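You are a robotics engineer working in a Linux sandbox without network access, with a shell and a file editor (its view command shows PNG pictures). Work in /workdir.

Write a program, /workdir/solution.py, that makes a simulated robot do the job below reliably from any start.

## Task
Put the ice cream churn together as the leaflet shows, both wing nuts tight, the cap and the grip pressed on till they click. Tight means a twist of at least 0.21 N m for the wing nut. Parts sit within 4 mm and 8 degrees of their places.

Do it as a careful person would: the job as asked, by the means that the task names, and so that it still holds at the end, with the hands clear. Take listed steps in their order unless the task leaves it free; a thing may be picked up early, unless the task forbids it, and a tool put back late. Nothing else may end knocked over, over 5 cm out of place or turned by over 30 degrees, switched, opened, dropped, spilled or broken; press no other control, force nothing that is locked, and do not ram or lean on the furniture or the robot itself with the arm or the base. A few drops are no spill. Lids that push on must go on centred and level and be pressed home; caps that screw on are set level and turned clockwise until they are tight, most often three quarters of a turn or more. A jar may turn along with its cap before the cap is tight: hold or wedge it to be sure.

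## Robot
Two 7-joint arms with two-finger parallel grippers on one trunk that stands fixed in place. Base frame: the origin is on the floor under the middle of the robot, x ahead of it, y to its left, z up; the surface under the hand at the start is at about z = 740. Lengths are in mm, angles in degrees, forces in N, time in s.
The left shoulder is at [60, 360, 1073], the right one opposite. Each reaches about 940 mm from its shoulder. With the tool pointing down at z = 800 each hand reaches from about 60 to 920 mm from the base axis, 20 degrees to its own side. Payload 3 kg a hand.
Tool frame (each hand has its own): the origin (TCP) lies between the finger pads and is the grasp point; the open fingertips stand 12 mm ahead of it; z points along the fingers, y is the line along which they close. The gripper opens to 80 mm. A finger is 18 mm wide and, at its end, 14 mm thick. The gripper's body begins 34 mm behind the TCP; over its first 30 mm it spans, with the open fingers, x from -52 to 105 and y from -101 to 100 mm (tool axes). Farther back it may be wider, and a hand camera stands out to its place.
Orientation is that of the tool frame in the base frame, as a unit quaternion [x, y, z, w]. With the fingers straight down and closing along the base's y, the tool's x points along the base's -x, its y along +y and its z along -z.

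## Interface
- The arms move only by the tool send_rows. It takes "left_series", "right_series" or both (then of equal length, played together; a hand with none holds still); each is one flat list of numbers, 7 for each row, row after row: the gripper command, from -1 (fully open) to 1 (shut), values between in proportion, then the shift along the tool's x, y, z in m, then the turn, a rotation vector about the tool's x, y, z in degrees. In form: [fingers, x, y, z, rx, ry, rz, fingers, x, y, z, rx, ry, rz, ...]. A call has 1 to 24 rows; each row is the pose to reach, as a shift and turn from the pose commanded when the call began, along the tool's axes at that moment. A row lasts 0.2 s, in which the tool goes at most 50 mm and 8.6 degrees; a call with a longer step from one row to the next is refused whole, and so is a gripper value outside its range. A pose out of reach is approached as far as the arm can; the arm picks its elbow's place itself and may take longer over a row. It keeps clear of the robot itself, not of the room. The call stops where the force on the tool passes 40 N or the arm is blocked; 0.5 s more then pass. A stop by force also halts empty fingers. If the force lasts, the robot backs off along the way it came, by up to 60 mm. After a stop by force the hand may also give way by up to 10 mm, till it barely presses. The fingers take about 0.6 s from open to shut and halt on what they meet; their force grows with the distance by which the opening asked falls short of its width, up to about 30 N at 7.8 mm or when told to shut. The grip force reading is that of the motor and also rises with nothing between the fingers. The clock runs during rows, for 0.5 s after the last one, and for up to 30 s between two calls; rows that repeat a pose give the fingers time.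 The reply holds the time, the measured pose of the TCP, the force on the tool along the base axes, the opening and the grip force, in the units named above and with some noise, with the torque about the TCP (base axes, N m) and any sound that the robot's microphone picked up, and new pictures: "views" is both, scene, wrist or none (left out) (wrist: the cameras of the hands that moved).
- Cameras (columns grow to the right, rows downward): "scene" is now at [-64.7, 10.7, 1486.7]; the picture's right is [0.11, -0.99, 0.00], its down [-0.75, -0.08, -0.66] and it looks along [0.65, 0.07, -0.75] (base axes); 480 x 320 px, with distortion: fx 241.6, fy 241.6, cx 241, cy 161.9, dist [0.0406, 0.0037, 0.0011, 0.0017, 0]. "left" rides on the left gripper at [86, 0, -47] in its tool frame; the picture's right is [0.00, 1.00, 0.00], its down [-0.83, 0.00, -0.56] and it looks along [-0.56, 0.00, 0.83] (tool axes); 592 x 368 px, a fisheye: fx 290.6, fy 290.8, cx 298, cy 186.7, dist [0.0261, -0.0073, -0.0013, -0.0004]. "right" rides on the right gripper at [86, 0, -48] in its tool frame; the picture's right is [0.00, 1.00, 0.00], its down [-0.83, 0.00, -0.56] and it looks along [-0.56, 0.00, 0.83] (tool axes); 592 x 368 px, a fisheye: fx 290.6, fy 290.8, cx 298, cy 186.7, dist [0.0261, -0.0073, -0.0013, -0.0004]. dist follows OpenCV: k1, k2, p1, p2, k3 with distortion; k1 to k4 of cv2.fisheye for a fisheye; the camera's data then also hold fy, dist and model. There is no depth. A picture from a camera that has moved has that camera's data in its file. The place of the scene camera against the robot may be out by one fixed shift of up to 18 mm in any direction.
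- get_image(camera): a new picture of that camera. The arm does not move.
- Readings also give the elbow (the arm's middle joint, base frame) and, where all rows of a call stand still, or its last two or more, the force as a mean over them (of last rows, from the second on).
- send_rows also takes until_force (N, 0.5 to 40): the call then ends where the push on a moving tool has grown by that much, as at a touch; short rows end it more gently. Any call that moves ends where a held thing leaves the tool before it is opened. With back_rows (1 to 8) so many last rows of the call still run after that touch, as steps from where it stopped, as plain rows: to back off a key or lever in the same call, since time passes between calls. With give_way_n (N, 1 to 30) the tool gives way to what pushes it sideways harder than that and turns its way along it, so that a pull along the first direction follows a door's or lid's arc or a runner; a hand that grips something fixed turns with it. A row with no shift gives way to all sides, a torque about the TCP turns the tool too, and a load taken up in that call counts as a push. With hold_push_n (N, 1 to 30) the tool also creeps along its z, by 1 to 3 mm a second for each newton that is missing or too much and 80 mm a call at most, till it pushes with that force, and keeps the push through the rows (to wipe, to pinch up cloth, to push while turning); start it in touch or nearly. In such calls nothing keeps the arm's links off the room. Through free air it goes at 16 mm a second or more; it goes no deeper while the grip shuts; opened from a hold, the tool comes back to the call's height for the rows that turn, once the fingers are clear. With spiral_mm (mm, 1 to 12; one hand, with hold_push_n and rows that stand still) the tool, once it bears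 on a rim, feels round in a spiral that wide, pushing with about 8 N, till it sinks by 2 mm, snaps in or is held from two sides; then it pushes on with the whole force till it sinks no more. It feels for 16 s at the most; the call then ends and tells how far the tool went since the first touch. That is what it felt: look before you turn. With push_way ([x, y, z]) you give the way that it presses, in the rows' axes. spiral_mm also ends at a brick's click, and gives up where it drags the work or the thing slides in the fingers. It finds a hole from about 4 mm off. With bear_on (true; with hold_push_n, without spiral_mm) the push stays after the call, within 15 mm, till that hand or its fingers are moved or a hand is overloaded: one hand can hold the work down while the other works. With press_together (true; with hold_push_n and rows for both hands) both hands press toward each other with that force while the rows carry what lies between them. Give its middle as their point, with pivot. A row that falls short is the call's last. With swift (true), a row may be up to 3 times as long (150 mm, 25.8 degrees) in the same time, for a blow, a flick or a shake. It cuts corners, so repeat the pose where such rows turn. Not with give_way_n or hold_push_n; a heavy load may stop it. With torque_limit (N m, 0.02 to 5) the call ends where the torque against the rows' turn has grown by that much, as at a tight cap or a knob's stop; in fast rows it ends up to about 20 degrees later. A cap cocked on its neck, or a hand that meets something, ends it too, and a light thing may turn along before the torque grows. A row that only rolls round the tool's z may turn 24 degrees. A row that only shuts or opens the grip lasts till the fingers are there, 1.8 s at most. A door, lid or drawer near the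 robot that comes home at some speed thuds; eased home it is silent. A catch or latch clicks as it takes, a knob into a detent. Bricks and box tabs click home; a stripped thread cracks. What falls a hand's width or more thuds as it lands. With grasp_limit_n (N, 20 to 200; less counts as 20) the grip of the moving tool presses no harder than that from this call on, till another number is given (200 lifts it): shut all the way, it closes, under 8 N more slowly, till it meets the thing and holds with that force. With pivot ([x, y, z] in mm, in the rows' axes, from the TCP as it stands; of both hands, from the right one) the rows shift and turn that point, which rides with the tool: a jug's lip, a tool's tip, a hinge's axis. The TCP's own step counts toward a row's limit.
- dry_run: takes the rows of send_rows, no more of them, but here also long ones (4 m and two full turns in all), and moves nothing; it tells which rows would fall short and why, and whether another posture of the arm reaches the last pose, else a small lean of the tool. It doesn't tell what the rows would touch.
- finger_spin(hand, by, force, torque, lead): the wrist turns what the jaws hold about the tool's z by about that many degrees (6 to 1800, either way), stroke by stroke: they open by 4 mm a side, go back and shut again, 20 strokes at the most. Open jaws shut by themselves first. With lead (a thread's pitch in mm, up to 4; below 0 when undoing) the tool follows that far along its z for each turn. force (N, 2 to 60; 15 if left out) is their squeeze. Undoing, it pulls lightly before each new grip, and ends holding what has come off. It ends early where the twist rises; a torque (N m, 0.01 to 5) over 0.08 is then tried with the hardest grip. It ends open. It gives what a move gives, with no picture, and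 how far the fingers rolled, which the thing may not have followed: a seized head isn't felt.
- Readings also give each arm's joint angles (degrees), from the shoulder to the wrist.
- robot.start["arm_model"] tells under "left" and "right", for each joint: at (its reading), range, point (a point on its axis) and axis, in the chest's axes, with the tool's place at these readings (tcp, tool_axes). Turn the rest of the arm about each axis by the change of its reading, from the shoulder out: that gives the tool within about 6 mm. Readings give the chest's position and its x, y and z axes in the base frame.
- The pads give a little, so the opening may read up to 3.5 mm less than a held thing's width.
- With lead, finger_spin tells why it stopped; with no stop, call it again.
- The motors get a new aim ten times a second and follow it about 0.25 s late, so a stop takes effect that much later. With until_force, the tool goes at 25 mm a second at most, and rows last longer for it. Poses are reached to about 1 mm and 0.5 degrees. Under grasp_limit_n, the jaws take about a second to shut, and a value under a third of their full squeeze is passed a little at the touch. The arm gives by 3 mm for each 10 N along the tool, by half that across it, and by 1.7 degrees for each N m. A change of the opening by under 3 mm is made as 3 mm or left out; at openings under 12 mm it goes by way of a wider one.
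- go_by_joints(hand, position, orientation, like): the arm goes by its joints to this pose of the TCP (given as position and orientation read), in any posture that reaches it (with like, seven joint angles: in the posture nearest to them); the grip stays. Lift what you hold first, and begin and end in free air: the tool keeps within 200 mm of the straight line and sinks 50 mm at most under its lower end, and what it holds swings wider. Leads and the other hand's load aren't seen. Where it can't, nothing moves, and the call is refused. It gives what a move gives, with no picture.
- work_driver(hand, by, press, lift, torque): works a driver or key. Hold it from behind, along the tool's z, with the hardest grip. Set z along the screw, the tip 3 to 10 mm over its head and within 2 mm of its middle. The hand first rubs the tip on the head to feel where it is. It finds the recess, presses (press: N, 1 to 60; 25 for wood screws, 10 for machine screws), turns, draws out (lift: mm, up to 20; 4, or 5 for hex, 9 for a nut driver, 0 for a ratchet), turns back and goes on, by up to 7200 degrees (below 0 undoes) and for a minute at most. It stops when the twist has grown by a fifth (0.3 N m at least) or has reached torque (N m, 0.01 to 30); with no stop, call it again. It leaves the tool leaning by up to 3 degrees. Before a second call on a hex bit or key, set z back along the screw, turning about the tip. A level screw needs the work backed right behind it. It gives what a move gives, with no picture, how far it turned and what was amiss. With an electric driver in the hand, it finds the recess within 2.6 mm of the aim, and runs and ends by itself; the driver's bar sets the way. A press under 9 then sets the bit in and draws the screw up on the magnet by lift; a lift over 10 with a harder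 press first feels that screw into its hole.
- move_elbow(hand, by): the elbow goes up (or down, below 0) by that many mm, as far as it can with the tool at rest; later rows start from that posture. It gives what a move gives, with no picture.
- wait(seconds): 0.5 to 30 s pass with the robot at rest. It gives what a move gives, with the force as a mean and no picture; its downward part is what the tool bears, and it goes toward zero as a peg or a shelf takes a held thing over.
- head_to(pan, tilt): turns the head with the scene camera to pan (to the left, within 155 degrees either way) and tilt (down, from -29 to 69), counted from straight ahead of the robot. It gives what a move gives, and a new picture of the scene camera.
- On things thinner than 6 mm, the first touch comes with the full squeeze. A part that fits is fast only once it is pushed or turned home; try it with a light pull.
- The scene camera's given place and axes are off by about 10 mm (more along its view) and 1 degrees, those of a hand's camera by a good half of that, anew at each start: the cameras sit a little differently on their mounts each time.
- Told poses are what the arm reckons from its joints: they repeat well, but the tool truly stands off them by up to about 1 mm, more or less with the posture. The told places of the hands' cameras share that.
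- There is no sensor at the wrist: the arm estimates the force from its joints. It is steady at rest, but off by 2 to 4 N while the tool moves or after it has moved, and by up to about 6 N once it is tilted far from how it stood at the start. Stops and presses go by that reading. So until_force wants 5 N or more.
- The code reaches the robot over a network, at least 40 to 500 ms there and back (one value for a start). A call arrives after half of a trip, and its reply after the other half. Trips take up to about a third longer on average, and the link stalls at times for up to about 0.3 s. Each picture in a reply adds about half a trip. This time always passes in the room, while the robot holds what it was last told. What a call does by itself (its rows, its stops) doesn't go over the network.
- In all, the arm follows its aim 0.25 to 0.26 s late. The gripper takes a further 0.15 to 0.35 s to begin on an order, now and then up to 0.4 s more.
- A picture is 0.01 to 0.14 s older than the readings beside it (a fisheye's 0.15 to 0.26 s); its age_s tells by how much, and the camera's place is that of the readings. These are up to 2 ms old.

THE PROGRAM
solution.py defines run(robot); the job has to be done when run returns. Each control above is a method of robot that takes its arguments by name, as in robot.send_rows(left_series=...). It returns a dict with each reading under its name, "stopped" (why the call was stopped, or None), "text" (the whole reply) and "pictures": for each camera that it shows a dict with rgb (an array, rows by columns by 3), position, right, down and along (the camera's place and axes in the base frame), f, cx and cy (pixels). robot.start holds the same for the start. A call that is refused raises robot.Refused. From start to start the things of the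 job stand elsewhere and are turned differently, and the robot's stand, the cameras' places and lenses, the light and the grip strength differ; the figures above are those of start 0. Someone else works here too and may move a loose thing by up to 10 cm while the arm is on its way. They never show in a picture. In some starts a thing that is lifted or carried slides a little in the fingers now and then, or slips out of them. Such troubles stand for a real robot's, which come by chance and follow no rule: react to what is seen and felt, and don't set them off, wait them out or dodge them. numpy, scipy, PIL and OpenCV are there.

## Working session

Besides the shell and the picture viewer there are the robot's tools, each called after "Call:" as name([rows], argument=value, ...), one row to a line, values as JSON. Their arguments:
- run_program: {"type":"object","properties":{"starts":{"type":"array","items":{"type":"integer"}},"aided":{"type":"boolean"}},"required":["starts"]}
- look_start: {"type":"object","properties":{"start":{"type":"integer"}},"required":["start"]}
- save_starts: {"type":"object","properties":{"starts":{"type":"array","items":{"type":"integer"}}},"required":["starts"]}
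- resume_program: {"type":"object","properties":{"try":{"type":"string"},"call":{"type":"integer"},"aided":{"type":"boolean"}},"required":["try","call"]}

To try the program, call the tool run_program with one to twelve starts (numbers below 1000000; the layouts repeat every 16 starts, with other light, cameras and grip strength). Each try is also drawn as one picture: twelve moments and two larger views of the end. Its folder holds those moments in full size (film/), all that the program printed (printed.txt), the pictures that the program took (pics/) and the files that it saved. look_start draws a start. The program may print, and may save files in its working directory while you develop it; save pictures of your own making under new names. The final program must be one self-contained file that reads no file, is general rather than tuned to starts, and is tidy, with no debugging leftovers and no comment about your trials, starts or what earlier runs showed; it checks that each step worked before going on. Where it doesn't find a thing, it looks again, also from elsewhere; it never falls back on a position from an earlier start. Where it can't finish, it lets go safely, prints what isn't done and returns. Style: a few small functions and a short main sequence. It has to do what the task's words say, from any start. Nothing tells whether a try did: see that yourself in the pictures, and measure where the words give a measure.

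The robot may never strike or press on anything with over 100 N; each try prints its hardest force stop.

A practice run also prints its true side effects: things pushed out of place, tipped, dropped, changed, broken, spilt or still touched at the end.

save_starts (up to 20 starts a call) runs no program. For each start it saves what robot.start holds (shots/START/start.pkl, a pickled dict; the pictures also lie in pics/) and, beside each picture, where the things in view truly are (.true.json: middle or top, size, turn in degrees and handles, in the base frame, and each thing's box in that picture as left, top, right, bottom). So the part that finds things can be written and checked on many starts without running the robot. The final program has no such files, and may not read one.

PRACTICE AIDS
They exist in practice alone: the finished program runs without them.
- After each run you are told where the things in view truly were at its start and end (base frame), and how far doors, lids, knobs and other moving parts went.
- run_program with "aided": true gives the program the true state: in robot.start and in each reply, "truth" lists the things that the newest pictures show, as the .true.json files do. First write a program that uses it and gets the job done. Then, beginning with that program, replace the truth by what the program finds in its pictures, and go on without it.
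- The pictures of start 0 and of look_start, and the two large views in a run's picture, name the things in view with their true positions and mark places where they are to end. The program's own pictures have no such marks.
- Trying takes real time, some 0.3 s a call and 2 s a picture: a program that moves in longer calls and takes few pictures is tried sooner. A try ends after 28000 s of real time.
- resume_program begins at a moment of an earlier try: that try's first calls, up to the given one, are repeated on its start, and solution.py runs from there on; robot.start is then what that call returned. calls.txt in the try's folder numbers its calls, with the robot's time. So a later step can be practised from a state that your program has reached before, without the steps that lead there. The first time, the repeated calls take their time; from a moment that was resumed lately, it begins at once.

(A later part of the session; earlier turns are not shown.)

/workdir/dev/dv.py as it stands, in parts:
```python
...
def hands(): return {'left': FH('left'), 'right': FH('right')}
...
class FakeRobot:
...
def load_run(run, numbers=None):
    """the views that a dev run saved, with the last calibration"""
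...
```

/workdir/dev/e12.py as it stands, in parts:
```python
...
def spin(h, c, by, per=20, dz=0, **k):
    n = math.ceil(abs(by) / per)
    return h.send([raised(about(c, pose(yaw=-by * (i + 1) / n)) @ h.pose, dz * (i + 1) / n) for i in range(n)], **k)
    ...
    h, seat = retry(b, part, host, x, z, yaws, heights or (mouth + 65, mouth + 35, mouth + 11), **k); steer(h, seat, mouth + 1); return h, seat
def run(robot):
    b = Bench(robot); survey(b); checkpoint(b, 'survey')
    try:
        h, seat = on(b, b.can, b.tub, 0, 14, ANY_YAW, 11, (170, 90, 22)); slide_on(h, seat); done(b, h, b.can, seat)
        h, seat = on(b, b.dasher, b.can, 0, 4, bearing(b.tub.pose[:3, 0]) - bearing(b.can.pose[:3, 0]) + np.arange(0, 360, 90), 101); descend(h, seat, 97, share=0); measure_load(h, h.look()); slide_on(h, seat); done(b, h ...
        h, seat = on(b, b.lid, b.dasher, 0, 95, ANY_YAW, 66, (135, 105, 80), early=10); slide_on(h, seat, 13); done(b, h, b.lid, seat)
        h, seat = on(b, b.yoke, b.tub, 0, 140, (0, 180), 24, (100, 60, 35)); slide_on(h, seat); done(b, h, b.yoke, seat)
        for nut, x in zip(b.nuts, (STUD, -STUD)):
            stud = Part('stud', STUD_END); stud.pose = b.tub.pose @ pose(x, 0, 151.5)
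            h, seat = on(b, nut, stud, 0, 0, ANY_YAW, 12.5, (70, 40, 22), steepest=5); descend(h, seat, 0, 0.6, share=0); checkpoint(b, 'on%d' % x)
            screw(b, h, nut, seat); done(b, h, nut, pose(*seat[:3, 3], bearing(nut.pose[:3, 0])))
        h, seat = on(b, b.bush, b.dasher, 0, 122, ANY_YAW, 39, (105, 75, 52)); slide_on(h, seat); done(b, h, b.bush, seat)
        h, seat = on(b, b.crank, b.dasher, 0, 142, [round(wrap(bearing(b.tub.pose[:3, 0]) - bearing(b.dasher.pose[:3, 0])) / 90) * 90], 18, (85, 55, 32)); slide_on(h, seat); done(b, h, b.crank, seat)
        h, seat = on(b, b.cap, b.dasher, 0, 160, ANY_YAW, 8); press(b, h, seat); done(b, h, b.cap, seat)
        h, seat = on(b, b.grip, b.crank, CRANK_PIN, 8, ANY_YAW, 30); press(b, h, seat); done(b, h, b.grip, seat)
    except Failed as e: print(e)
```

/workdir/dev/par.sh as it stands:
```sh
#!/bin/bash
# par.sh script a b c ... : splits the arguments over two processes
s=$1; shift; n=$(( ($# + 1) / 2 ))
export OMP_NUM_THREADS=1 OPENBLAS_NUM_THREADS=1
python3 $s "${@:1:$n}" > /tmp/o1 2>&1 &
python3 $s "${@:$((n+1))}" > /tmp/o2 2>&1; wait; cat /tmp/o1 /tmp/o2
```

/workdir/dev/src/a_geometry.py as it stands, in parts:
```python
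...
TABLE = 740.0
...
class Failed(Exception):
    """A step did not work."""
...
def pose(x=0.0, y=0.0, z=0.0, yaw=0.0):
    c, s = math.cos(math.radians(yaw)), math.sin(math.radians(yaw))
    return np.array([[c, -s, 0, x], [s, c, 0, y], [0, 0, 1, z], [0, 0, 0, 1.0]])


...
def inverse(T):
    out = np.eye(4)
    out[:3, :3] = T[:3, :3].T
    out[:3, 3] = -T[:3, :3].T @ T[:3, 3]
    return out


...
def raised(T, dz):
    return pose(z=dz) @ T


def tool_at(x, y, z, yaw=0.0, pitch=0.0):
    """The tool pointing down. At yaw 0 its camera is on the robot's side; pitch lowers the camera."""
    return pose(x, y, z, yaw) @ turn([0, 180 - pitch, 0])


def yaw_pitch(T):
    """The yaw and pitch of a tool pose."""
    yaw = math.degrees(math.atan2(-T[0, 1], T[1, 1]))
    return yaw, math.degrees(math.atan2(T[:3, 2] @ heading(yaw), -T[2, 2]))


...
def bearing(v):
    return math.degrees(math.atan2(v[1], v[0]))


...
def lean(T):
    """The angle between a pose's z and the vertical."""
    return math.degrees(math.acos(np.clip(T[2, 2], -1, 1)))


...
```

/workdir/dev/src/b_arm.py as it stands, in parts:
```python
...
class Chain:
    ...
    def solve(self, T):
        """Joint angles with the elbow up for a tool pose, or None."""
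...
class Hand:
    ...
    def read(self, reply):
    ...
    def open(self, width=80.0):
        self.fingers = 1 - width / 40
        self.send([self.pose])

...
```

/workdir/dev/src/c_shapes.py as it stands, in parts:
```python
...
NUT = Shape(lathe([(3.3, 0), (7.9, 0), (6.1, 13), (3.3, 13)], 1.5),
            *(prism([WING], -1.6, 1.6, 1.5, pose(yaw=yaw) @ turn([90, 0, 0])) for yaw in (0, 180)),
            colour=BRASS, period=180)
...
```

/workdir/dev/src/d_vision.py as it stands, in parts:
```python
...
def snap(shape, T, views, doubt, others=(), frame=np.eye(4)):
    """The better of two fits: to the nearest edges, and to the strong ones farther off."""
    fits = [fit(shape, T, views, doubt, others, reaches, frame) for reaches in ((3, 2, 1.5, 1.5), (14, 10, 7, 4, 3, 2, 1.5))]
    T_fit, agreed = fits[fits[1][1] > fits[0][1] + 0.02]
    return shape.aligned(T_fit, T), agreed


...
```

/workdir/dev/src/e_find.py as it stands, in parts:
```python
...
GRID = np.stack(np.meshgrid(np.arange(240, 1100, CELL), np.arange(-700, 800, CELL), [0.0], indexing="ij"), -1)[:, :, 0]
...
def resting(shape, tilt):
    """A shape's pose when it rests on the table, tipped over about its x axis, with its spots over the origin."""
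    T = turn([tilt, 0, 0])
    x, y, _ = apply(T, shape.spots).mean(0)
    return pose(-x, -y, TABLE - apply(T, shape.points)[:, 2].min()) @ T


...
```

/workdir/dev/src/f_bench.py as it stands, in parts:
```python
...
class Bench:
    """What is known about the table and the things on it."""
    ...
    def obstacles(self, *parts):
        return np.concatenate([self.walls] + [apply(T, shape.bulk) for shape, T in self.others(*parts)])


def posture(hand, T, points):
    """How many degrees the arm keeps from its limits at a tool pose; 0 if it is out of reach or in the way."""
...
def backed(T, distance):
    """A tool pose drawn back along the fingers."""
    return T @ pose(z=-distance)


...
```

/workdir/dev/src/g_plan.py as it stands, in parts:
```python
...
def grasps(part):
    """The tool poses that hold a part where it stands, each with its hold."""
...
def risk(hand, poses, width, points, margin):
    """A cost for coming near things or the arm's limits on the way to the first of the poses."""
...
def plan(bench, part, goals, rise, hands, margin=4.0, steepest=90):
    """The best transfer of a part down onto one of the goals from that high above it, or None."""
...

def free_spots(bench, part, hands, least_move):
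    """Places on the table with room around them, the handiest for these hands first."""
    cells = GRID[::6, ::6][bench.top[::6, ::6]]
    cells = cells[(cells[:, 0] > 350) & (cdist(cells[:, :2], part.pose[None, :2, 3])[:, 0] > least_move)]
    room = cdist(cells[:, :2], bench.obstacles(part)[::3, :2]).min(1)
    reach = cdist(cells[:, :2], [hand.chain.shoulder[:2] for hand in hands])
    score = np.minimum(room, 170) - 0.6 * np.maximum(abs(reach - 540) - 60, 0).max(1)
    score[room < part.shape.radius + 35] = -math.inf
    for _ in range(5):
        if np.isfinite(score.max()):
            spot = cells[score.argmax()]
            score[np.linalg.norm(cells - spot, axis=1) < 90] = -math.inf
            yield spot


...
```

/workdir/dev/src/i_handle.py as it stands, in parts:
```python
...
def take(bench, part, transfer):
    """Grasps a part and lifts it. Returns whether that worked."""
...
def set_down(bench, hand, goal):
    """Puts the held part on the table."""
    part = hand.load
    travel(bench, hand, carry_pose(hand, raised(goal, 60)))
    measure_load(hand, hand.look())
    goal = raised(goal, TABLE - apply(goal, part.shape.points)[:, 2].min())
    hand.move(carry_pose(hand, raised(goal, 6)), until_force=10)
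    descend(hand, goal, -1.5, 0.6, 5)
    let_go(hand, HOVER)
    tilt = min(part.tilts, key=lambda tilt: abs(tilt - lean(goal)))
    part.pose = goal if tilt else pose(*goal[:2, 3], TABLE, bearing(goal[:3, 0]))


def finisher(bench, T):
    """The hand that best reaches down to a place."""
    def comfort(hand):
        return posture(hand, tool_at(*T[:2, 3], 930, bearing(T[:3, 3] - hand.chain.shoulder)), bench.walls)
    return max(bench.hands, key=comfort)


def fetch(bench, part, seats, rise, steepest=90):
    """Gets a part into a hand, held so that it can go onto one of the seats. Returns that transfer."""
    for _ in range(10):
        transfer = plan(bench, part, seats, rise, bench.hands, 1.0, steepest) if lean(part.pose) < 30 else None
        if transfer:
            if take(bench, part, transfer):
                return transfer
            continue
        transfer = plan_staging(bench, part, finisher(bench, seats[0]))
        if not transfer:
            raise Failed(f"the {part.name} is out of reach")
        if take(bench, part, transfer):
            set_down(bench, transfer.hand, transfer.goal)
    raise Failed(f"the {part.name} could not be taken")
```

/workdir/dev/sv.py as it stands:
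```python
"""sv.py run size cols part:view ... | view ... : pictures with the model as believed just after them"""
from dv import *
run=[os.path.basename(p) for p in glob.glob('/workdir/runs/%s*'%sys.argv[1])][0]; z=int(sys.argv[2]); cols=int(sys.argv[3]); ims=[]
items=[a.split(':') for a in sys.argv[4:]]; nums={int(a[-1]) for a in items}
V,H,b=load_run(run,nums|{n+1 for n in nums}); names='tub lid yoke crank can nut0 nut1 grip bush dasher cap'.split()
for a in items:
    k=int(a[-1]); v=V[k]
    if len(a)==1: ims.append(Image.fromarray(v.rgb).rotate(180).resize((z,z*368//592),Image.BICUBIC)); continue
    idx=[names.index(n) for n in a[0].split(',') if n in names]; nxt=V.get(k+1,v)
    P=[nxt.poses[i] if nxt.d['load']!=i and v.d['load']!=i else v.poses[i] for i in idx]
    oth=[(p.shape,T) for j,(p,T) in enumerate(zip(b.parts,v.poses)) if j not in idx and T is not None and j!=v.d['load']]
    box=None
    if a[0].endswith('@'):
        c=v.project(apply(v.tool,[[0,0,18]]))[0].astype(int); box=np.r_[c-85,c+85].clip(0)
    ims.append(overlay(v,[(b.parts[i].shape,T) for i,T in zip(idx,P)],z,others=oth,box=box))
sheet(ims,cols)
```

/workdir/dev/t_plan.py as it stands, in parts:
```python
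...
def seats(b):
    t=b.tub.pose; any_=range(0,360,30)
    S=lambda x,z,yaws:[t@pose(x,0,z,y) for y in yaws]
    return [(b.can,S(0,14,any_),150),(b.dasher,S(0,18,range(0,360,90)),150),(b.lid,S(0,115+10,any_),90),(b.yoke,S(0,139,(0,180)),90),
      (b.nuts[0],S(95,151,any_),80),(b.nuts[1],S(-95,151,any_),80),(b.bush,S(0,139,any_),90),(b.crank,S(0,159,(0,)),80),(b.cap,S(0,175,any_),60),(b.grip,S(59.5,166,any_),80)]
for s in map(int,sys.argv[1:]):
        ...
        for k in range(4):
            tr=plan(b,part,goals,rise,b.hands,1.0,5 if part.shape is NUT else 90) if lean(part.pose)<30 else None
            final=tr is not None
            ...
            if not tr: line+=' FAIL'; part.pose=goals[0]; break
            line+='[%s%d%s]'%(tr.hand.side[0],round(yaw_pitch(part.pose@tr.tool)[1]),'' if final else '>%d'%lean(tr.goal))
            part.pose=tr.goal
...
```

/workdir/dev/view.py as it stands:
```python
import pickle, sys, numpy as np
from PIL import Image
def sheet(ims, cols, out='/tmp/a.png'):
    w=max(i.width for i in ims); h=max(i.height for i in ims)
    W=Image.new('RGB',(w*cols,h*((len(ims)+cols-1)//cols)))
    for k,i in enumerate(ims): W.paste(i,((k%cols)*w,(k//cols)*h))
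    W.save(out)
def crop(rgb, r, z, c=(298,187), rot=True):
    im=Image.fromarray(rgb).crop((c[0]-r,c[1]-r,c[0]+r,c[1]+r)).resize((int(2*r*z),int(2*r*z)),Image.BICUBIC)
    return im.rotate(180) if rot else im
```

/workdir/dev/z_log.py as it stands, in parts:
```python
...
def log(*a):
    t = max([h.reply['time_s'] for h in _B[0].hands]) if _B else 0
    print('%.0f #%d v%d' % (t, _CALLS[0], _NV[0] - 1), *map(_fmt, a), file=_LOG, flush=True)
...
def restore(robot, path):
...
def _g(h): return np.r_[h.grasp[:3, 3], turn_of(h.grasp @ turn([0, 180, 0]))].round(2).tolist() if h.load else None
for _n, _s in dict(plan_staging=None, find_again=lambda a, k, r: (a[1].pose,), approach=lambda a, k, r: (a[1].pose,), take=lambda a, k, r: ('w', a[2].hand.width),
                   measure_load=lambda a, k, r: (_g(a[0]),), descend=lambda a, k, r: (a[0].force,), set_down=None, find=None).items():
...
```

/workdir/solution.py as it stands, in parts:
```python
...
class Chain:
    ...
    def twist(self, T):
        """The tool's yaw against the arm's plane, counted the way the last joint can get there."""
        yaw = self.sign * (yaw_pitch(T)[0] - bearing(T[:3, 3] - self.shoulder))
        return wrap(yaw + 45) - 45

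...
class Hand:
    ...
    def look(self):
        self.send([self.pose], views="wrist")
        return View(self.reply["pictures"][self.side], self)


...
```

```bash
cd /workdir/dev; cat > t_nut.py <<'E'
from dv import *
b=Bench(FakeRobot(0)); c=pickle.load(open('/workdir/runs/016_start0/cp_yoke2.pkl','rb'))
for p,(T,f) in zip(b.parts,c['parts']): p.pose,p.fitted=T,f
b.top,b.walls=c['top'],c['walls']
nut=b.nuts[0]; pts=b.obstacles(nut)
h=b.hands[1]
for r in (300,350,400,450,500,550,600,650,700,750,800):
  print(r,[ (round(posture(h,tool_at(60+r,-360,z,0,0),pts[:1])), (lambda q: None if q is None else round(q[5]))(h.chain.solve(tool_at(60+r,-360,z,0,0)))) for z in (760,860,910,980)])
nut.pose=pose(550,-386,740,-90)
for g,hold in grasps(nut):
  if abs(yaw_pitch(g)[1])<1: print(np.round(yaw_pitch(g)), risk(h,[backed(g,d) for d in (0,25,50,75,100)],46,pts,4), posture(h,g,pts), [round(risk(h,[raised(b.tub.pose@pose(95,0,151.5,y)@inverse(nut.pose)@g,d) for d in (0,20,50,70)],46,pts,1),0) for y in range(0,360,30)])
E
python3 t_nut.py; grep -v "desc\|measure_l" ../runs/017*/log.txt | head -30 | cut -c1-140
```

```text
300 [(-19, -5), (0, 20), (1, 33), (5, 50)]
350 [(-13, 1), (7, 21), (9, 32), (13, 47)]
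400 [(-8, 6), (9, 23), (18, 32), (21, 45)]
450 [(-3, 11), (12, 26), (20, 34), (30, 45)]
500 [(3, 17), (15, 29), (22, 36), (33, 47)]
550 [(8, 22), (19, 33), (25, 39), (35, 49)]
600 [(14, 28), (24, 38), (29, 43), (38, 52)]
650 [(20, 34), (29, 43), (34, 48), (42, 56)]
700 [(27, 41), (35, 49), (40, 54), (47, 61)]
750 [(35, 49), (42, 56), (42, 61), (39, 69)]
800 [(1, 68), (14, 70), (12, 74), (0, None)]
[-180.    0.] inf 1.7337048512694775 [0, 0, 0, 0, 0, 35.0, inf, 29.0, 0, 0, 0, 0]
[-0.  0.] inf 1.743075702459075 [inf, 29.0, 0, 0, 0, 0, 0, 0, 0, 0, 0, 35.0]
310 #141 v-1 plan_staging wing nut right -> Tr(left yp[-155.   -0.] w32 goal<448.6 -31.5 748.2 y100.0 l100.0>)
322 #143 v0 find_again wing nut -> True <786.3 141.3 749.3 y-74.1 l100.0>
330 #147 v2 approach wing nut -> True <786.8 141.4 748.5 y-74.6 l100.0>
334 #150 v3 take wing nut -> True w 30.90
347 #155 v4    > send_rows in row 12 (left hand): the force on the tool changed by as much as was asked  F [-1.9 -1.5  2. ] z 752.50
352 #157 v4 set_down left -> None
352 #157 v4 plan_staging wing nut right -> Tr(right yp[-33. -20.] w33 goal<544.3 -385.5 748.2 y56.8 l100.0>)
372 #162 v5 find_again wing nut -> True <449.2 -29.9 748.0 y99.7 l100.0>
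379 #166 v7 approach wing nut -> True <449.1 -30.3 749.3 y99.7 l100.0>
383 #169 v8 take wing nut -> True w 31.70
391 #173 v9    > send_rows in row 14 (right hand): the force on the tool changed by as much as was asked  F [ 1.7 -1.3  1.9] z 755.50
397 #175 v9 set_down right -> None
397 #175 v9 plan_staging wing nut right -> Tr(right yp[-30. -20.] w33 goal<592.1 -361.9 748.2 y59.6 l100.0>)
400 #177 v10 find_again wing nut -> True <544.5 -385.6 748.1 y57.0 l100.0>
407 #181 v12 approach wing nut -> True <544.5 -385.6 748.7 y56.8 l100.0>
411 #184 v13 take wing nut -> True w 31.70
416 #188 v14    > send_rows in row 12 (right hand): the force on the tool changed by as much as was asked  F [ 1.3 -0.9  2.1] z 754.60
422 #190 v14 set_down right -> None
422 #190 v14 plan_staging wing nut right -> Tr(right yp[ 30. -50.] w33 goal<553.1 -384.9 742.7 y-60.0 l20.0>)
431 #193 v15 find_again wing nut -> True <593.1 -361.3 748.0 y60.0 l100.0>
438 #197 v17 approach wing nut -> True <593.8 -361.4 748.6 y59.8 l100.0>
443 #200 v18 take wing nut -> True w 31.70
460 #207 v19 set_down right -> None
460 #207 v19 plan_staging wing nut right -> Tr(right yp[ 30. -20.] w33 goal<598.8 -362.2 740.0 y-60.0 l0.0>)
463 #209 v20 find_again wing nut -> True <553.7 -384.3 739.8 y-61.2 l0.0>
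470 #213 v22 approach wing nut -> True <553.8 -384.3 740.5 y-61.0 l0.0>
474 #216 v23 take wing nut -> True w 31.70
480 #220 v24    > send_rows in row 13 (right hand): the force on the tool changed by as much as was asked  F [ 0.  -0.2  1.5] z 763.20
486 #222 v24 set_down right -> None
486 #222 v24 plan_staging wing nut right -> Tr(right yp[ -0. -20.] w33 goal<551.8 -385.8 740.0 y-90.0 l0.0>)
```

```bash
cd /workdir/dev; python3 - <<'E'
s=open('src/g_plan.py').read()
i=s.index('def free_spots')
s=s[:i]+'''def free_spots(bench, part, hands):
    """Places on the table with room around them, the handiest for these hands first."""
    cells = GRID[::6, ::6][bench.top[::6, ::6] & (GRID[::6, ::6, 0] > 350)]
    room = cdist(cells[:, :2], bench.obstacles(part)[::3, :2]).min(1)
    reach = cdist(cells[:, :2], [hand.chain.shoulder[:2] for hand in hands])
    score = np.minimum(room, 170) - 0.8 * np.maximum(abs(reach - 670) - 60, 0).max(1)
    score[room < part.shape.radius + 35] = -math.inf
    for _ in range(4):
        if np.isfinite(score.max()):
            spot = cells[score.argmax()]
            score[np.linalg.norm(cells - spot, axis=1) < 90] = -math.inf
            yield spot


def stagings(bench, part, tilts):
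    """Transfers that put a part on a free spot at one of these tilts."""
    hands = sorted(bench.hands, key=lambda hand: abs(np.hypot(*(part.pose[:2, 3] - hand.chain.shoulder[:2])) - 600))
    for shared, hand in itertools.product((False, True), hands):
        for spot in free_spots(bench, part, hands if shared else [hand]):
            sideways = bearing(spot - hand.chain.shoulder) - 90 - 125 * hand.chain.sign
            yaws = sideways + np.array([0, 25, -25]) if tilts[0] else range(0, 360, 30)
            goals = [pose(*spot[:2], 0, yaw) @ resting(part.shape, tilt) for yaw in yaws for tilt in tilts]
            transfer = plan(bench, part, goals, 60, [hand])
            if transfer:
                yield transfer


def settled(T):
    """Where a part comes to rest when it is let go on the table."""
    return T if lean(T) > 30 else pose(*T[:2, 3], TABLE, bearing(T[:3, 0]))


def plan_chain(bench, part, stops, last):
    """The first of several transfers: onto the table at the tilts of each stop, and then the one that last() plans."""
    if not stops:
        return last()
    before = part.pose
    for transfer in stagings(bench, part, stops[0]):
        part.pose = settled(transfer.goal)
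        works = plan_chain(bench, part, stops[1:], last)
        part.pose = before
        if works:
            return transfer
    return None


def plan_next(bench, part, last):
    """The next transfer on the shortest way to the one that last() plans, and whether it is that one."""
    upright, lying = (0, 10, 20), (lean(part.pose),)
    for stops in ([upright], [lying, upright]) if lying[0] > 30 else ([], [(0,)]):
        transfer = plan_chain(bench, part, stops, last)
        if transfer:
            return transfer, not stops
    raise Failed(f"the {part.name} is out of reach")


'''
open('src/g_plan.py','w').write(s)
s=open('src/i_handle.py').read()
i=s.index('def finisher')
s=s[:i]+'''def fetch(bench, part, seats, rise, steepest=90):
    """Gets a part into a hand, held so that it can go onto one of the seats. Returns that transfer."""
    for _ in range(10):
        transfer, last = plan_next(bench, part, lambda: plan(bench, part, seats, rise, bench.hands, 1.0, steepest))
        if take(bench, part, transfer):
            if last:
                return transfer
            set_down(bench, transfer.hand, transfer.goal)
    raise Failed(f"the {part.name} could not be taken")


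'''
s=s.replace('''    tilt = min(part.tilts, key=lambda tilt: abs(tilt - lean(goal)))
    part.pose = goal if tilt else pose(*goal[:2, 3], TABLE, bearing(goal[:3, 0]))
''','''    part.pose = settled(goal)
''')
open('src/i_handle.py','w').write(s)
s=open('t_plan.py').read()
i=s.index("            tr=plan(b"); j=s.index("            line+='[%s")
s=s[:i]+'''            try: tr,final=plan_next(b,part,lambda:plan(b,part,goals,rise,b.hands,1.0,5 if part.shape is NUT else 90))
            except Failed: line+=' FAIL'; part.pose=goals[0]; break
'''+s[j:]
s=s.replace("S(0,139","S(0,140").replace("S(0,159","S(0,160").replace("S(0,175","S(0,178").replace("S(59.5,166","S(58,168").replace("S(0,115+10","S(0,113+10")
open('t_plan.py','w').write(s)
s=open('z_log.py').read().replace("plan_staging=None","plan_next=None"); open('z_log.py','w').write(s)
E
./par.sh t_plan.py 0 1 2 3 4 5 6 7 8 9 10 11 12 13 14 15 | cut -c1-250
```

```text
0: can[l0] dasher[l0] lid[l-10] yoke[l-10] nut[l-10>100][l30>19][l0] nut[r30>19][l0] bush[l-20] crank[l0] cap[r0] grip[r10>90][r20>10][r0] t20
1: can[l0] dasher[l0] lid[r10] yoke[l0] nut[r0>100][l30>19][l0] nut[r0>100][l30>19][l0] bush[r0] crank[r10] cap[r0] grip[r10>90][r20>10][r0] t24
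2: can[l0] dasher[l0] lid[r0] yoke[r0] nut[l0>100][r30>19][r0] nut[r0>100][l30>19][l0] bush[l0] crank[r0] cap[r0] grip[r-45>10][r0] t16
3: can[l-20] dasher[l0] lid[l-10] yoke[l20] nut FAIL nut[l-10>100][r30>19][l0] bush[l0] crank[l0] cap[r30] grip[r20>10][r20] t78
4: can[l20] dasher[l0] lid[l-10] yoke[l10] nut[r0>100][r30>19][r0] nut[r-10>100][r30>19][r0] bush[l0] crank[l0] cap[r0] grip[r-20>90][r20>10][r0] t21
5: can[l0] dasher[l-10] lid[r0] yoke[r0] nut[l0>100][r30>19][r0] nut[r-20>100][l30>19][l0] bush[r10] crank[r0] cap[r0] grip[r0>90][r20>10][r0] t27
6: can[l0] dasher[l0] lid[l-10] yoke[l0] nut[r0>100][r30>19][r0] nut[r30>19][r0] bush[r0] crank FAIL cap[l0] grip[r0>90][r30>0][r0] t21
7: can[l0] dasher[l0] lid[r0] yoke[l0] nut[r0>100][l30>19][l0] nut[r0>100][r30>19][r0] bush[l-20] crank[r0] cap[r0] grip[r0>90][r20>10][r0] t21
8: can[l-10] dasher[r0] lid[l0] yoke[l0] nut[l30>19][l0] nut[r0>100][r30>19][r0] bush[r0] crank[l0] cap[r10] grip[l30>0][l0] t20
9: can[l0] dasher[l0] lid[l-20] yoke[l-10] nut[r0>100][r30>19][r0] nut FAIL bush FAIL crank[l0] cap[r0] grip[r-45>10][r0] t57
10: can[r0] dasher[l0] lid[r0] yoke[l0] nut[r30>19][r0] nut[r0>100][r30>19][r0] bush[l0] crank[l-10] cap[l10] grip[r0>90][r20>10][r0] t14
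11: can[l-10] dasher[r0] lid[l-20] yoke[l0] nut[r30>19][r0] nut[l-10>100][r30>19][r0] bush[r10] crank[r0] cap[r0] grip[r30>10][l0] t14
12: can[l0] dasher[l0] lid[r10] yoke[r0] nut[l-10>100][r30>19][r0] nut[r10>100][l30>19][l0] bush[r10] crank[l0] cap[r-10] grip[l10>19][l0] t21
13: can[l0] dasher[l0] lid[r0] yoke[r-20] nut[r30>19][r0] nut[r-10>100][r30>19][r0] bush[r-10] crank[r0] cap[r-10] grip[r20>10][r-10] t10
14: can[r0] dasher[l0] lid[l-20] yoke[r-10] nut[r-10>100][r30>19][r0] nut[l0>100][l30>19][l0] bush[l-10] crank[l0] cap[r0] grip[l10>19][l0] t15
15: can[l0] dasher[l20] lid[l-10] yoke[l-10] nut[r-10>100][r30>19][l0] nut[r30>19][r0] bush[l0] crank[r10] cap[l0] grip[r10>19][r20] t21
```

```bash
cd /workdir/dev; cat src/*.py z_log.py e13.py > ../solution.py
```

```text
(no output)
```

Call:
resume_program(try="016_start0", call=141)

```text
start 0: the program ran to its end; ended at 1018 s after 342 calls; force stops 0; side effects: none; picture: runs/018_start0/film.png
truly, at the start (base frame, mm): churn tub middle [581.0, 138.0, 822.0], turned -175.0 degrees; cream can middle [766.0, 237.0, 792.0], turned 77.0 degrees; churn dasher middle [804.0, 447.0, 824.0], turned 100.0 degrees; can lid middle [521.0, 292.0, 752.0], turned -179.0 degrees; churn yoke middle [448.0, -64.0, 746.0], turned 175.0 degrees; bearing bush middle [465.0, 409.0, 750.0], turned -143.0 degrees; churn crank middle [624.0, -41.0, 759.0], turned 174.0 degrees; wing nut middle [777.0, 139.0, 746.0], turned -74.0 degrees; wing nut middle [475.0, -147.0, 746.0], turned 52.0 degrees; shaft cap middle [664.0, -198.0, 748.0], turned 162.0 degrees; crank grip middle [757.0, -4.0, 752.0], turned -120.0 degrees
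truly, at the end (base frame, mm): churn tub middle [581.0, 139.0, 822.0], turned -176.0 degrees; cream can middle [583.0, 139.0, 806.0], turned 49.0 degrees; can lid middle [582.0, 139.0, 865.0], turned -85.0 degrees; churn yoke middle [581.0, 139.0, 886.0], turned -176.0 degrees; bearing bush middle [582.0, 139.0, 890.0], turned 170.0 degrees; churn crank middle [554.0, 139.0, 918.0], turned 179.0 degrees; wing nut middle [486.0, 132.0, 907.0], turned -131.0 degrees; wing nut middle [676.0, 145.0, 906.0], turned -53.0 degrees; shaft cap middle [582.0, 139.0, 929.0], turned -168.0 degrees; crank grip middle [450.0, 6.0, 752.0], turned 121.0 degrees; leaflet middle [928.0, 63.0, 873.0], turned -90.0 degrees
```

```bash
cd /workdir/runs; grep -v "measure_l\|desc False\|find_again\|approach\|set_down\|plan_next" 018*/log.txt | cut -c1-170 | sed -n '6,200p'
```

```text
391 #181 v13 fetch wing nut -> Tr(left yp[-55.   0.] w33 goal<486.9 128.7 891.4 y-144.5 l0.0>)
402 #187 v16 sight left stud -> 0.76 <485.7 129.7 892.0 y-174.4 l0.0>
408 #192 v16    > send_rows in row 9 (left hand): the force on the tool changed by as much as was asked  F [-0.4 -0.2 -0.3] z 922.40
410 #192 v16   desc True off 0.64 -0.21 10.8 lean 0.21 [-0.4 -0.2 -0.3]
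410 #192 v16 CHECKPOINT on95 real 111
412 #193 v16 first <485.4 130.6 898.2 y107.0 l0.1> [-1.6  5.4  5.6] [-10.  -7.  19.]
417 #196 v17 SEEN wing nut 0.77 <485.0 129.0 898.6 y105.9 l1.3> off [-0.7 -0.7  0.4]
422 #199 v17 stroke 0 z 5.46 turned 179.77 w 31.70 [0.  2.7 4.1] -0.03 -0.02
427 #202 v18 SEEN wing nut 0.78 <485.4 129.0 898.1 y105.7 l0.9> off [-0.3 -0.7  0.6]
430 #205 v18    > send_rows in row 3 (left hand): the torque grew by the amount asked  F [-2.7  0.5  3.1] z 917.10
431 #205 v18 stroke 1 z 5.53 turned 25.72 w 31.70 [-2.7  0.5  3.1] -0.18 -0.15
432 #206 v18  more 29.88 -0.08 31.70
433 #207 v18  more 33.57 -0.20 31.70
434 #208 v18  more 37.66 -0.11 31.70
435 #209 v18  more 41.64 -0.03 31.70
436 #210 v18  more 45.67 -0.06 31.70
437 #211 v18  more 49.62 0.01 31.70
438 #212 v18  more 53.61 -0.06 31.70
439 #213 v18  more 57.74 -0.04 31.70
443 #217 v20 SEEN wing nut 0.78 <485.9 129.9 897.3 y-129.4 l1.7> off [0.2 0.2 5.3]
443 #217 v20 CHECKPOINT nut5 real 166
470 #228 v24 take wing nut -> True w 31.70
482 #233 v25    > send_rows in row 13 (right hand): the force on the tool changed by as much as was asked  F [-0.7 -0.7  2.8] z 758.00
485 #233 v25   desc True off 0.33 0.30 0.3 lean 19.82 [-0.7 -0.7  2.8]
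515 #247 v29 take wing nut -> True w 31.70
515 #247 v29 fetch wing nut -> Tr(left yp[-24.   0.] w33 goal<675.7 147.1 892.0 y-114.4 l0.0>)
526 #253 v32 sight left stud -> 0.75 <674.0 146.4 891.6 y-175.0 l0.0>
532 #258 v32    > send_rows in row 15 (left hand): the force on the tool changed by as much as was asked  F [-1.7  0.   1.5] z 919.80
535 #258 v32   desc True off 1.40 -0.35 6.4 lean 0.36 [-1.7  0.   1.5]
535 #258 v32 CHECKPOINT on-95 real 275
538 #259 v32 first <673.9 147.1 897.7 y116.1 l0.3> [3.8 0.8 3.4] [ 13.  -9. -13.]
543 #262 v33 SEEN wing nut 0.79 <674.7 145.7 897.9 y114.0 l1.0> off [ 0.7 -0.7  0.2]
549 #265 v33 stroke 0 z 5.30 turned 180.22 w 31.70 [3.5 0.8 6.6] -0.07 -0.12
554 #268 v34 SEEN wing nut 0.74 <674.8 145.5 897.5 y118.0 l0.8> off [ 0.7 -0.9  0.6]
559 #271 v34 stroke 1 z 5.17 turned 180.00 w 31.70 [ 3.9 -0.8  3.8] 0.02 -0.02
564 #274 v35 SEEN wing nut 0.75 <675.1 144.8 896.8 y113.7 l0.9> off [ 1.  -1.6  0. ]
567 #277 v35    > send_rows in row 10 (left hand): the torque grew by the amount asked  F [-1.9  1.   1.6] z 918.80
570 #277 v35 stroke 2 z 5.38 turned 137.37 w 31.70 [-1.9  1.   1.6] -0.05 -0.03
571 #278 v35  more 141.38 -0.04 31.70
572 #279 v35  more 145.39 -0.09 31.70
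573 #280 v35  more 149.28 0.09 31.70
574 #281 v35  more 153.38 0.07 31.70
575 #282 v35  more 157.38 -0.07 31.70
576 #283 v35  more 161.45 -0.11 31.70
577 #284 v35  more 165.11 0.01 31.70
578 #285 v35  more 169.21 -0.10 31.70
582 #289 v37 SEEN wing nut 0.74 <674.9 145.5 895.6 y127.1 l0.3> off [ 0.8 -0.9  4. ]
582 #289 v37 CHECKPOINT nut6 real 363
603 #299 v41 take bush -> True w 29.60
603 #299 v41 fetch bush -> Tr(left yp[-55. -10.] w32 goal<577.9 137.9 880.1 y-55.2 l0.0>)
615 #305 v44 sight left dasher -> 0.65 <579.7 138.1 757.9 y-83.2 l0.0>
626 #311 v44    > send_rows in row 11 (left hand): the force on the tool changed by as much as was asked  F [-1.3  1.4  1.3] z 907.20
630 #311 v44   desc True off -0.31 0.29 0.6 lean 0.20 [-1.3  1.4  1.3]
630 #311 v44 slide_on left -> None
632 #314 v45 SEEN bush 0.90 <579.7 138.3 881.3 y-53.2 l0.8> off [0.1 0.2 1.4]
632 #314 v45 CHECKPOINT bush8 real 425
648 #323 v49 take crank -> True w 24.70
648 #323 v49 fetch crank -> Tr(left yp[ 7. -0.] w26 goal<579.7 138.1 899.9 y-173.2 l0.0>)
659 #329 v52 sight left dasher -> 0.00 <579.8 138.3 757.8 y-83.8 l0.0>
666 #334 v52    > send_rows in row 16 (left hand): the force on the tool changed by as much as was asked  F [-2.4  0.7  2.1] z 921.10
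670 #334 v52   desc True off 0.19 -0.15 0.2 lean 0.42 [-2.4  0.7  2.1]
670 #334 v52 slide_on left -> None
673 #337 v53 SEEN crank 0.71 <580.2 138.8 900.3 y-174.3 l2.3> off [0.5 0.5 0.5]
673 #337 v53 CHECKPOINT crank3 real 477
694 #347 v57 take cap -> True w 19.20
694 #347 v57 fetch cap -> Tr(right yp[66. -0.] w20 goal<579.8 138.3 917.8 y36.2 l0.0>)
706 #353 v60 sight right dasher -> 0.57 <580.4 140.2 757.9 y-84.3 l0.0>
718 #359 v60 press 12 1.24 [ 0.2 -0.4 10.7] False
720 #360 v60 press 20 1.04 [-0.2 -1.1 19.6] False
720 #361 v60    > send_rows  heard: snap F [-0.6 -1.9 30.3] z 930.00
722 #361 v60 press 30 -1.46 [-0.6 -1.9 30.3] False
726 #364 v61 SEEN cap 0.59 <581.6 139.8 918.7 y35.7 l2.5> off [ 1.1 -0.4  0.6]
726 #364 v61 CHECKPOINT cap10 real 557
746 #373 v65 take grip -> True w 39.50
789 #388 v69 find -> None
789 #388 v69 take grip -> False w 37.70
814 #397 v72 take grip -> False w 37.70
837 #405 v75 find -> None
837 #405 v75 take grip -> False w 37.70
871 #415 v78 find -> None
871 #415 v78 take grip -> False w 37.70
906 #425 v81 find -> None
906 #425 v81 take grip -> False w 37.70
931 #434 v84 take grip -> False w 37.70
943 #441 v87 take grip -> False w 37.70
956 #450 v91 take grip -> True w 24.20
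987 #466 v96 take grip -> True w 24.70
987 #466 v96 fetch grip -> Tr(right yp[67.  0.] w25 goal<522.4 132.9 908.0 y66.9 l0.0>)
998 #472 v99 sight right crank -> 0.37 <577.9 138.1 904.3 y-173.1 l0.0>
1004 #477 v99    > send_rows in row 13 (right hand): the force on the tool changed by as much as was asked  F [ 0.6 -0.1  3. ] z 966.30
1007 #477 v99   desc True off -0.59 0.58 22.2 lean 0.25 [ 0.6 -0.1  3. ]
1009 #478 v99 press 12 21.12 [-1.4 -1.3 11.7] False
1009 #479 v99    > send_rows  heard: pop F [-5.2  0.  19.5] z 962.90
1011 #479 v99 press 20 18.83 [-5.2  0.  19.5] False
1013 #480 v99 press 30 17.74 [-6.   0.1 28.8] False
1013 #481 v99    > send_rows  heard: thud F [1.1 0.1 0.8] z 964.80
1018 #483 v100 SEEN grip 0.17 <522.3 131.1 913.4 y66.6 l1.6> off [ 0.2 -0.2  0.9]
1018 #483 v100 CHECKPOINT grip7 real 868
```

View /workdir/runs/018_start0/film.png

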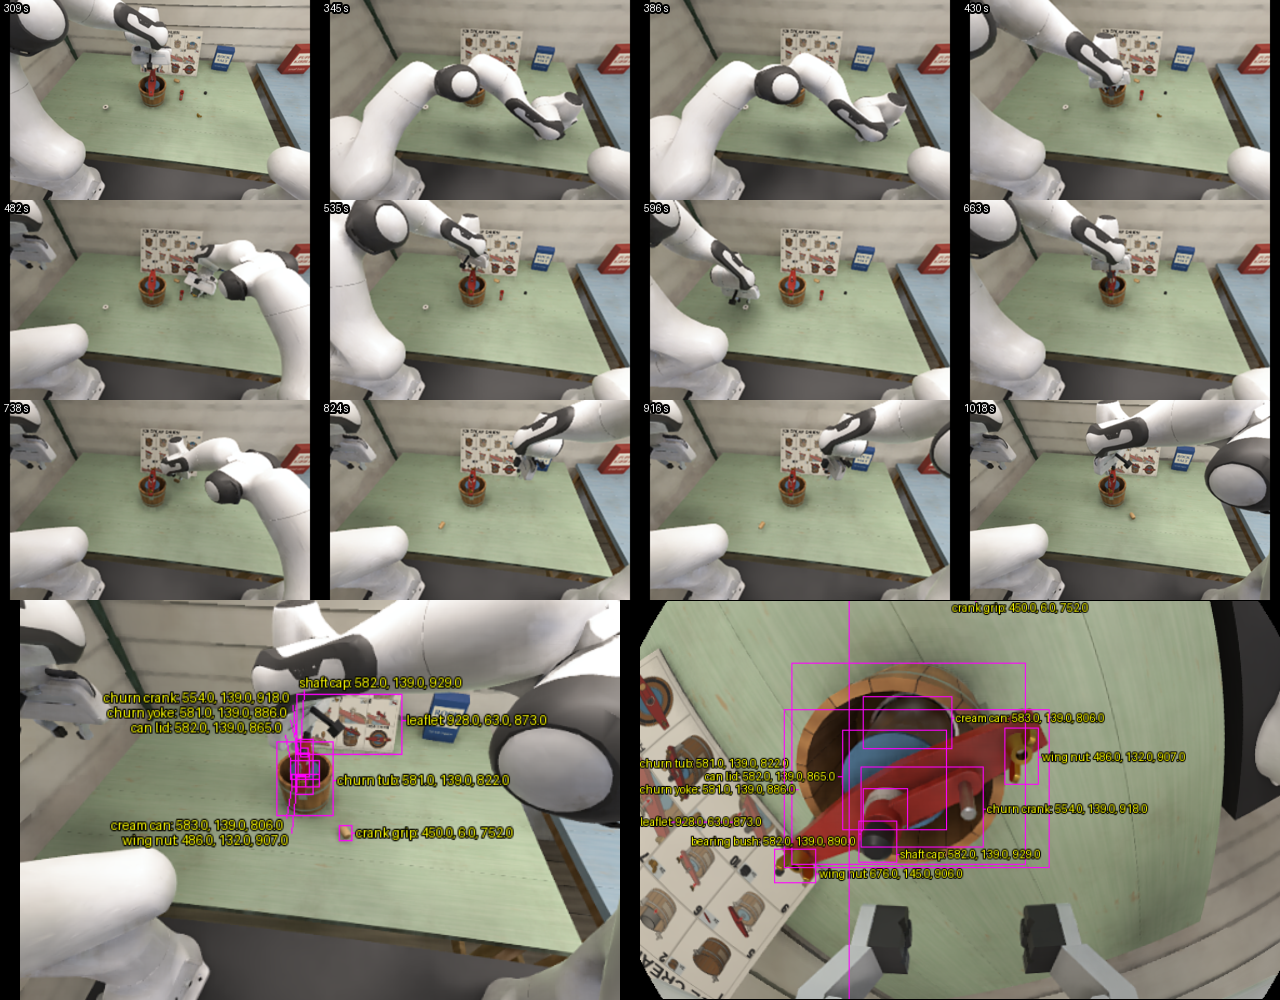

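```bash
cd /workdir/runs; grep  "" 018*/log.txt | grep -A24 "CHECKPOINT cap" | cut -c1-150; cd ../dev; python3 sv.py 018 400 3 grip:62 65 66 67 grip:69 grip:72 crank,tub,yoke:97 crank,tub,yoke:99 grip,crank:99
```

```text
726 #364 v61 CHECKPOINT cap10 real 557
726 #364 v61 plan_next grip -> (Tr(right yp[ 75. -10.] w40 goal<338.3 288.3 752.5 y75.0 l90.0>) False)
735 #366 v62 find_again grip -> True <745.7 -20.2 752.4 y149.3 l90.0>
743 #370 v64 approach grip -> True <745.8 -20.2 752.2 y149.5 l90.0>
746 #373 v65 measure_load right -> 0.80 [-1.02, 18.9, 3.28, -89.32, -8.7, -6.98]
746 #373 v65 take grip -> True w 39.50
756 #376 v66 measure_load right -> 0.78 [-1.85, 19.44, 3.78, -89.26, -8.21, -7.47]
762 #378 v66   desc False off 0.03 0.48 -0.2 lean 89.85 [1.3 1.7 3.3]
764 #380 v66 set_down right -> None
764 #380 v66 plan_next grip -> (Tr(right yp[180. -60.] w25 goal<356.5 282.6 741.5 y90.0 l10.0>) False)
789 #388 v69 find -> None
789 #388 v69 find_again grip -> False <335.3 283.5 752.6 y75.5 l90.0>
789 #388 v69 approach grip -> False <335.3 283.5 752.6 y75.5 l90.0>
789 #388 v69 take grip -> False w 37.70
789 #388 v69 plan_next grip -> (Tr(right yp[180. -60.] w25 goal<356.5 282.6 741.5 y90.0 l10.0>) False)
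805 #392 v70 find_again grip -> True <335.0 285.1 751.8 y75.4 l90.0>
814 #397 v72 approach grip -> False <333.9 285.3 750.8 y75.6 l90.0>
814 #397 v72 take grip -> False w 37.70
814 #397 v72 plan_next grip -> (Tr(right yp[180. -60.] w25 goal<356.5 282.6 741.5 y90.0 l10.0>) False)
837 #405 v75 find -> None
837 #405 v75 find_again grip -> False <335.0 284.1 752.3 y74.2 l90.0>
837 #405 v75 approach grip -> False <335.0 284.1 752.3 y74.2 l90.0>
837 #405 v75 take grip -> False w 37.70
837 #405 v75 plan_next grip -> (Tr(right yp[180. -60.] w25 goal<356.5 282.6 741.5 y90.0 l10.0>) False)
871 #415 v78 find -> None
```

View /tmp/a.png

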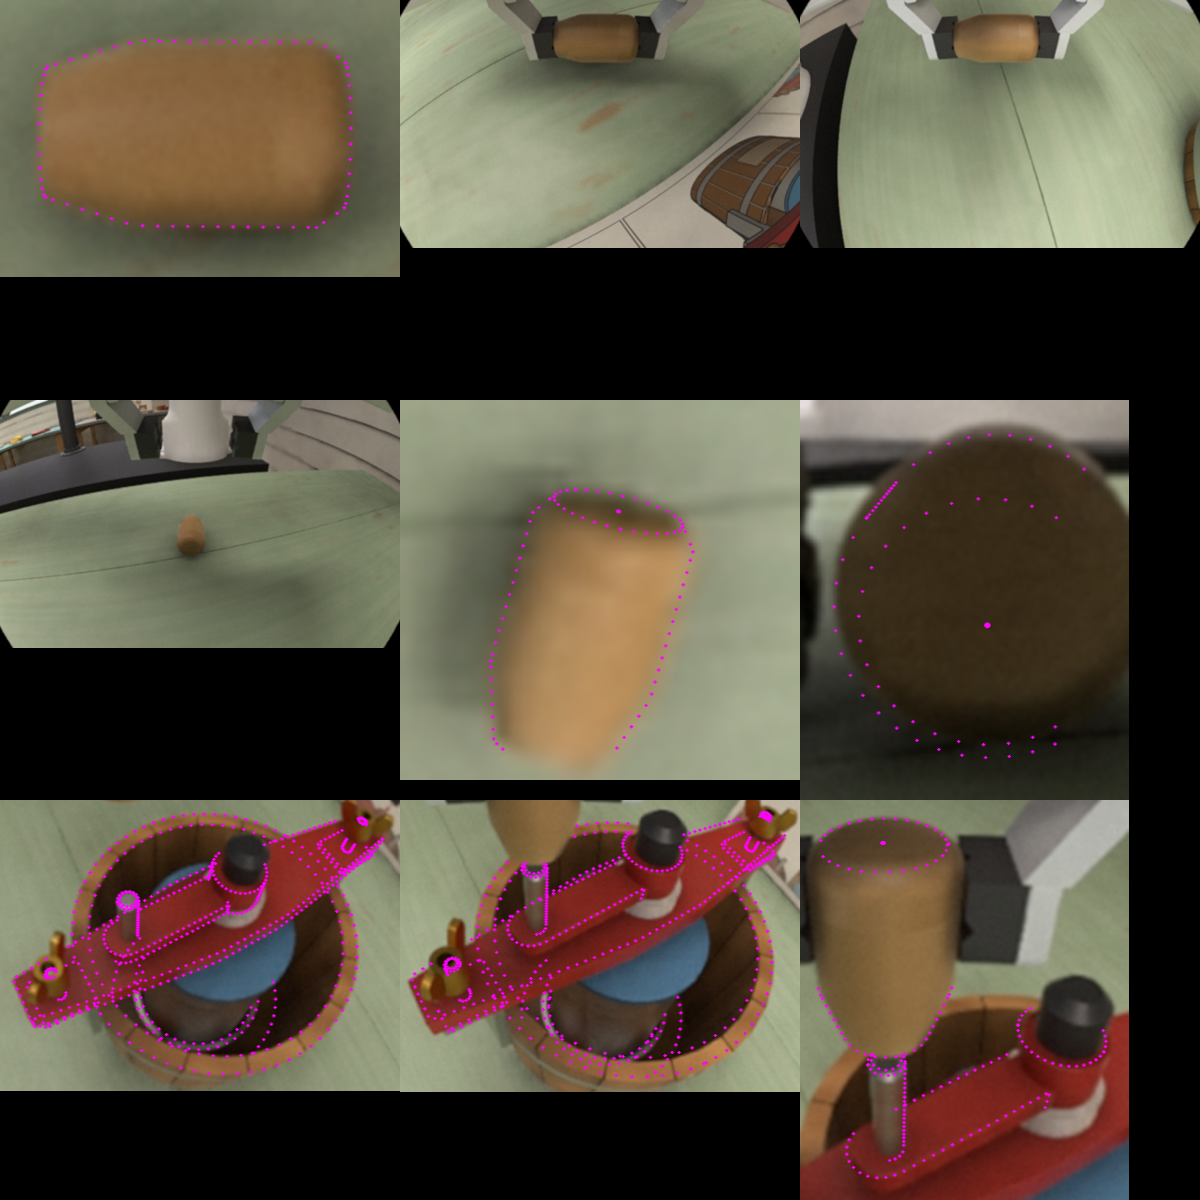

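```bash
cd /workdir/dev; cat > t_ref.py <<'E'
from dv import *
run=sys.argv[1]; groups=[[int(x) for x in g.split(',')] for g in sys.argv[2:]]
V,H,b=load_run(run,{k for g in groups for k in g})
f=lambda T,a:'%6.1f %6.1f %5.1f y%.1f a%.2f'%(T[0,3],T[1,3],T[2,3],bearing(T[:3,0]),a)
for g in groups:
  for ks in [[k] for k in g]+[g]:
    vs=[V[k] for k in ks]; P=V[g[0]].poses; s=str(ks[0] if len(ks)==1 else 'all').ljust(4)+vs[0].hand.side[0]
    for i in (0,2):
        oth=[(p.shape,T) for j,(p,T) in enumerate(zip(b.parts,P)) if j!=i and T is not None and j!=vs[0].d['load']]
        T0=P[i].copy(); T0[2,3]=740+(140 if i else 0)
        T,a=snap(b.parts[i].shape,T0,vs,[2,2,1,0,0,1],oth); s+=' | '+f(T,a)
    print(s)
E
python3 t_ref.py 018_start0 14,15,16 30,31,32 42,43,44 50,51,52 58,59,60 97,98,99
```

```text
14  l |  581.3  137.8 740.4 y-174.2 a0.71 |  581.3  138.1 879.8 y-174.3 a0.82
15  l |  581.0  137.7 740.6 y-174.6 a0.71 |  581.1  138.0 880.0 y-174.3 a0.85
16  l |  581.1  137.9 740.8 y-174.5 a0.65 |  581.2  138.2 879.9 y-174.4 a0.84
all l |  581.2  137.8 740.5 y-174.3 a0.66 |  581.2  138.1 879.9 y-174.3 a0.86
30  l |  579.7  137.7 739.9 y-175.0 a0.86 |  580.1  137.6 878.8 y-174.6 a0.85
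31  l |  579.9  137.9 740.0 y-175.0 a0.84 |  580.2  137.8 879.3 y-174.6 a0.78
32  l |  579.9  137.8 740.2 y-175.0 a0.78 |  580.2  137.8 879.5 y-174.6 a0.72
all l |  579.8  137.8 740.1 y-175.0 a0.86 |  580.2  137.8 879.3 y-174.6 a0.79
42  l |  580.8  138.0 739.7 y-175.9 a0.83 |  580.8  137.9 879.4 y-175.5 a0.85
43  l |  580.7  137.8 740.0 y-175.7 a0.81 |  580.8  137.7 879.5 y-175.5 a0.85
44  l |  580.8  137.8 740.0 y-175.6 a0.79 |  580.9  137.7 879.6 y-175.5 a0.86
all l |  580.8  137.9 739.9 y-175.7 a0.82 |  580.8  137.7 879.6 y-175.5 a0.86
50  l |  580.8  138.1 739.6 y-175.8 a0.91 |  580.5  138.0 880.3 y-175.4 a0.67
51  l |  580.7  138.0 740.0 y-175.7 a0.92 |  580.5  137.9 880.1 y-175.5 a0.83
52  l |  581.0  138.0 739.8 y-176.3 a0.90 |  581.0  137.9 879.6 y-175.5 a0.84
all l |  580.8  138.0 739.8 y-176.3 a0.94 |  580.5  137.9 879.9 y-175.5 a0.83
58  r |  581.0  139.5 739.7 y-176.0 a0.74 |  580.6  139.7 878.5 y-175.5 a0.77
59  r |  581.0  139.6 739.8 y-176.1 a0.72 |  580.5  139.8 878.8 y-175.7 a0.74
60  r |  581.2  139.7 740.0 y-176.9 a0.66 |  580.6  139.9 878.9 y-175.7 a0.70
all r |  581.0  139.6 739.8 y-176.0 a0.70 |  580.7  139.8 879.0 y-175.6 a0.73
97  r |  580.9  139.9 739.0 y-175.4 a0.68 |  580.8  140.0 878.2 y-175.6 a0.78
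98  r |  581.1  139.8 739.3 y-175.4 a0.62 |  581.0  140.1 878.4 y-175.6 a0.79
99  r |  581.2  139.9 739.6 y-175.7 a0.56 |  581.2  140.3 878.4 y-175.7 a0.74
all r |  581.1  139.8 739.4 y-175.5 a0.63 |  581.0  140.2 878.3 y-175.6 a0.77
```

```bash
cd /workdir/dev; python3 - <<'E'
s=open('e12.py').read()
i=s.index("def run(robot)")
open('e_base.py','w').write(s[:i])
open('e14.py','w').write(s[:i]+'''def tr(h):
    h.look()
    for t in h.reply.get('truth') or []:
        if t['name'] in ('wing nut', 'churn tub') and t['centre'][2] > 800: log({k: v for k, v in t.items() if k not in ('box', 'size')})
def run(robot):
    b = restore(robot, '018_start0/cp_on95'); h = b.hands[0]; nut = h.load; c = nut.pose[:3, 3]
    spin(h, c, 90 + h.chain.sign * (h.chain.twist(h.pose) + 45), hold_push_n=5); log(nut.pose); tr(h); h.hold(None, None)
    for by in (360, 1800, 360):
        r = h.read(b.robot.finger_spin(hand='left', by=by, force=15, torque=0.3, lead=1.0)); log(h.pose, h.width, h.torque * 100, h.joints[6]); h.fingers = 1 - h.width / 40; tr(h)
''')
E
cat src/*.py z_log.py e14.py > ../solution.py
```

```text
(no output)
```

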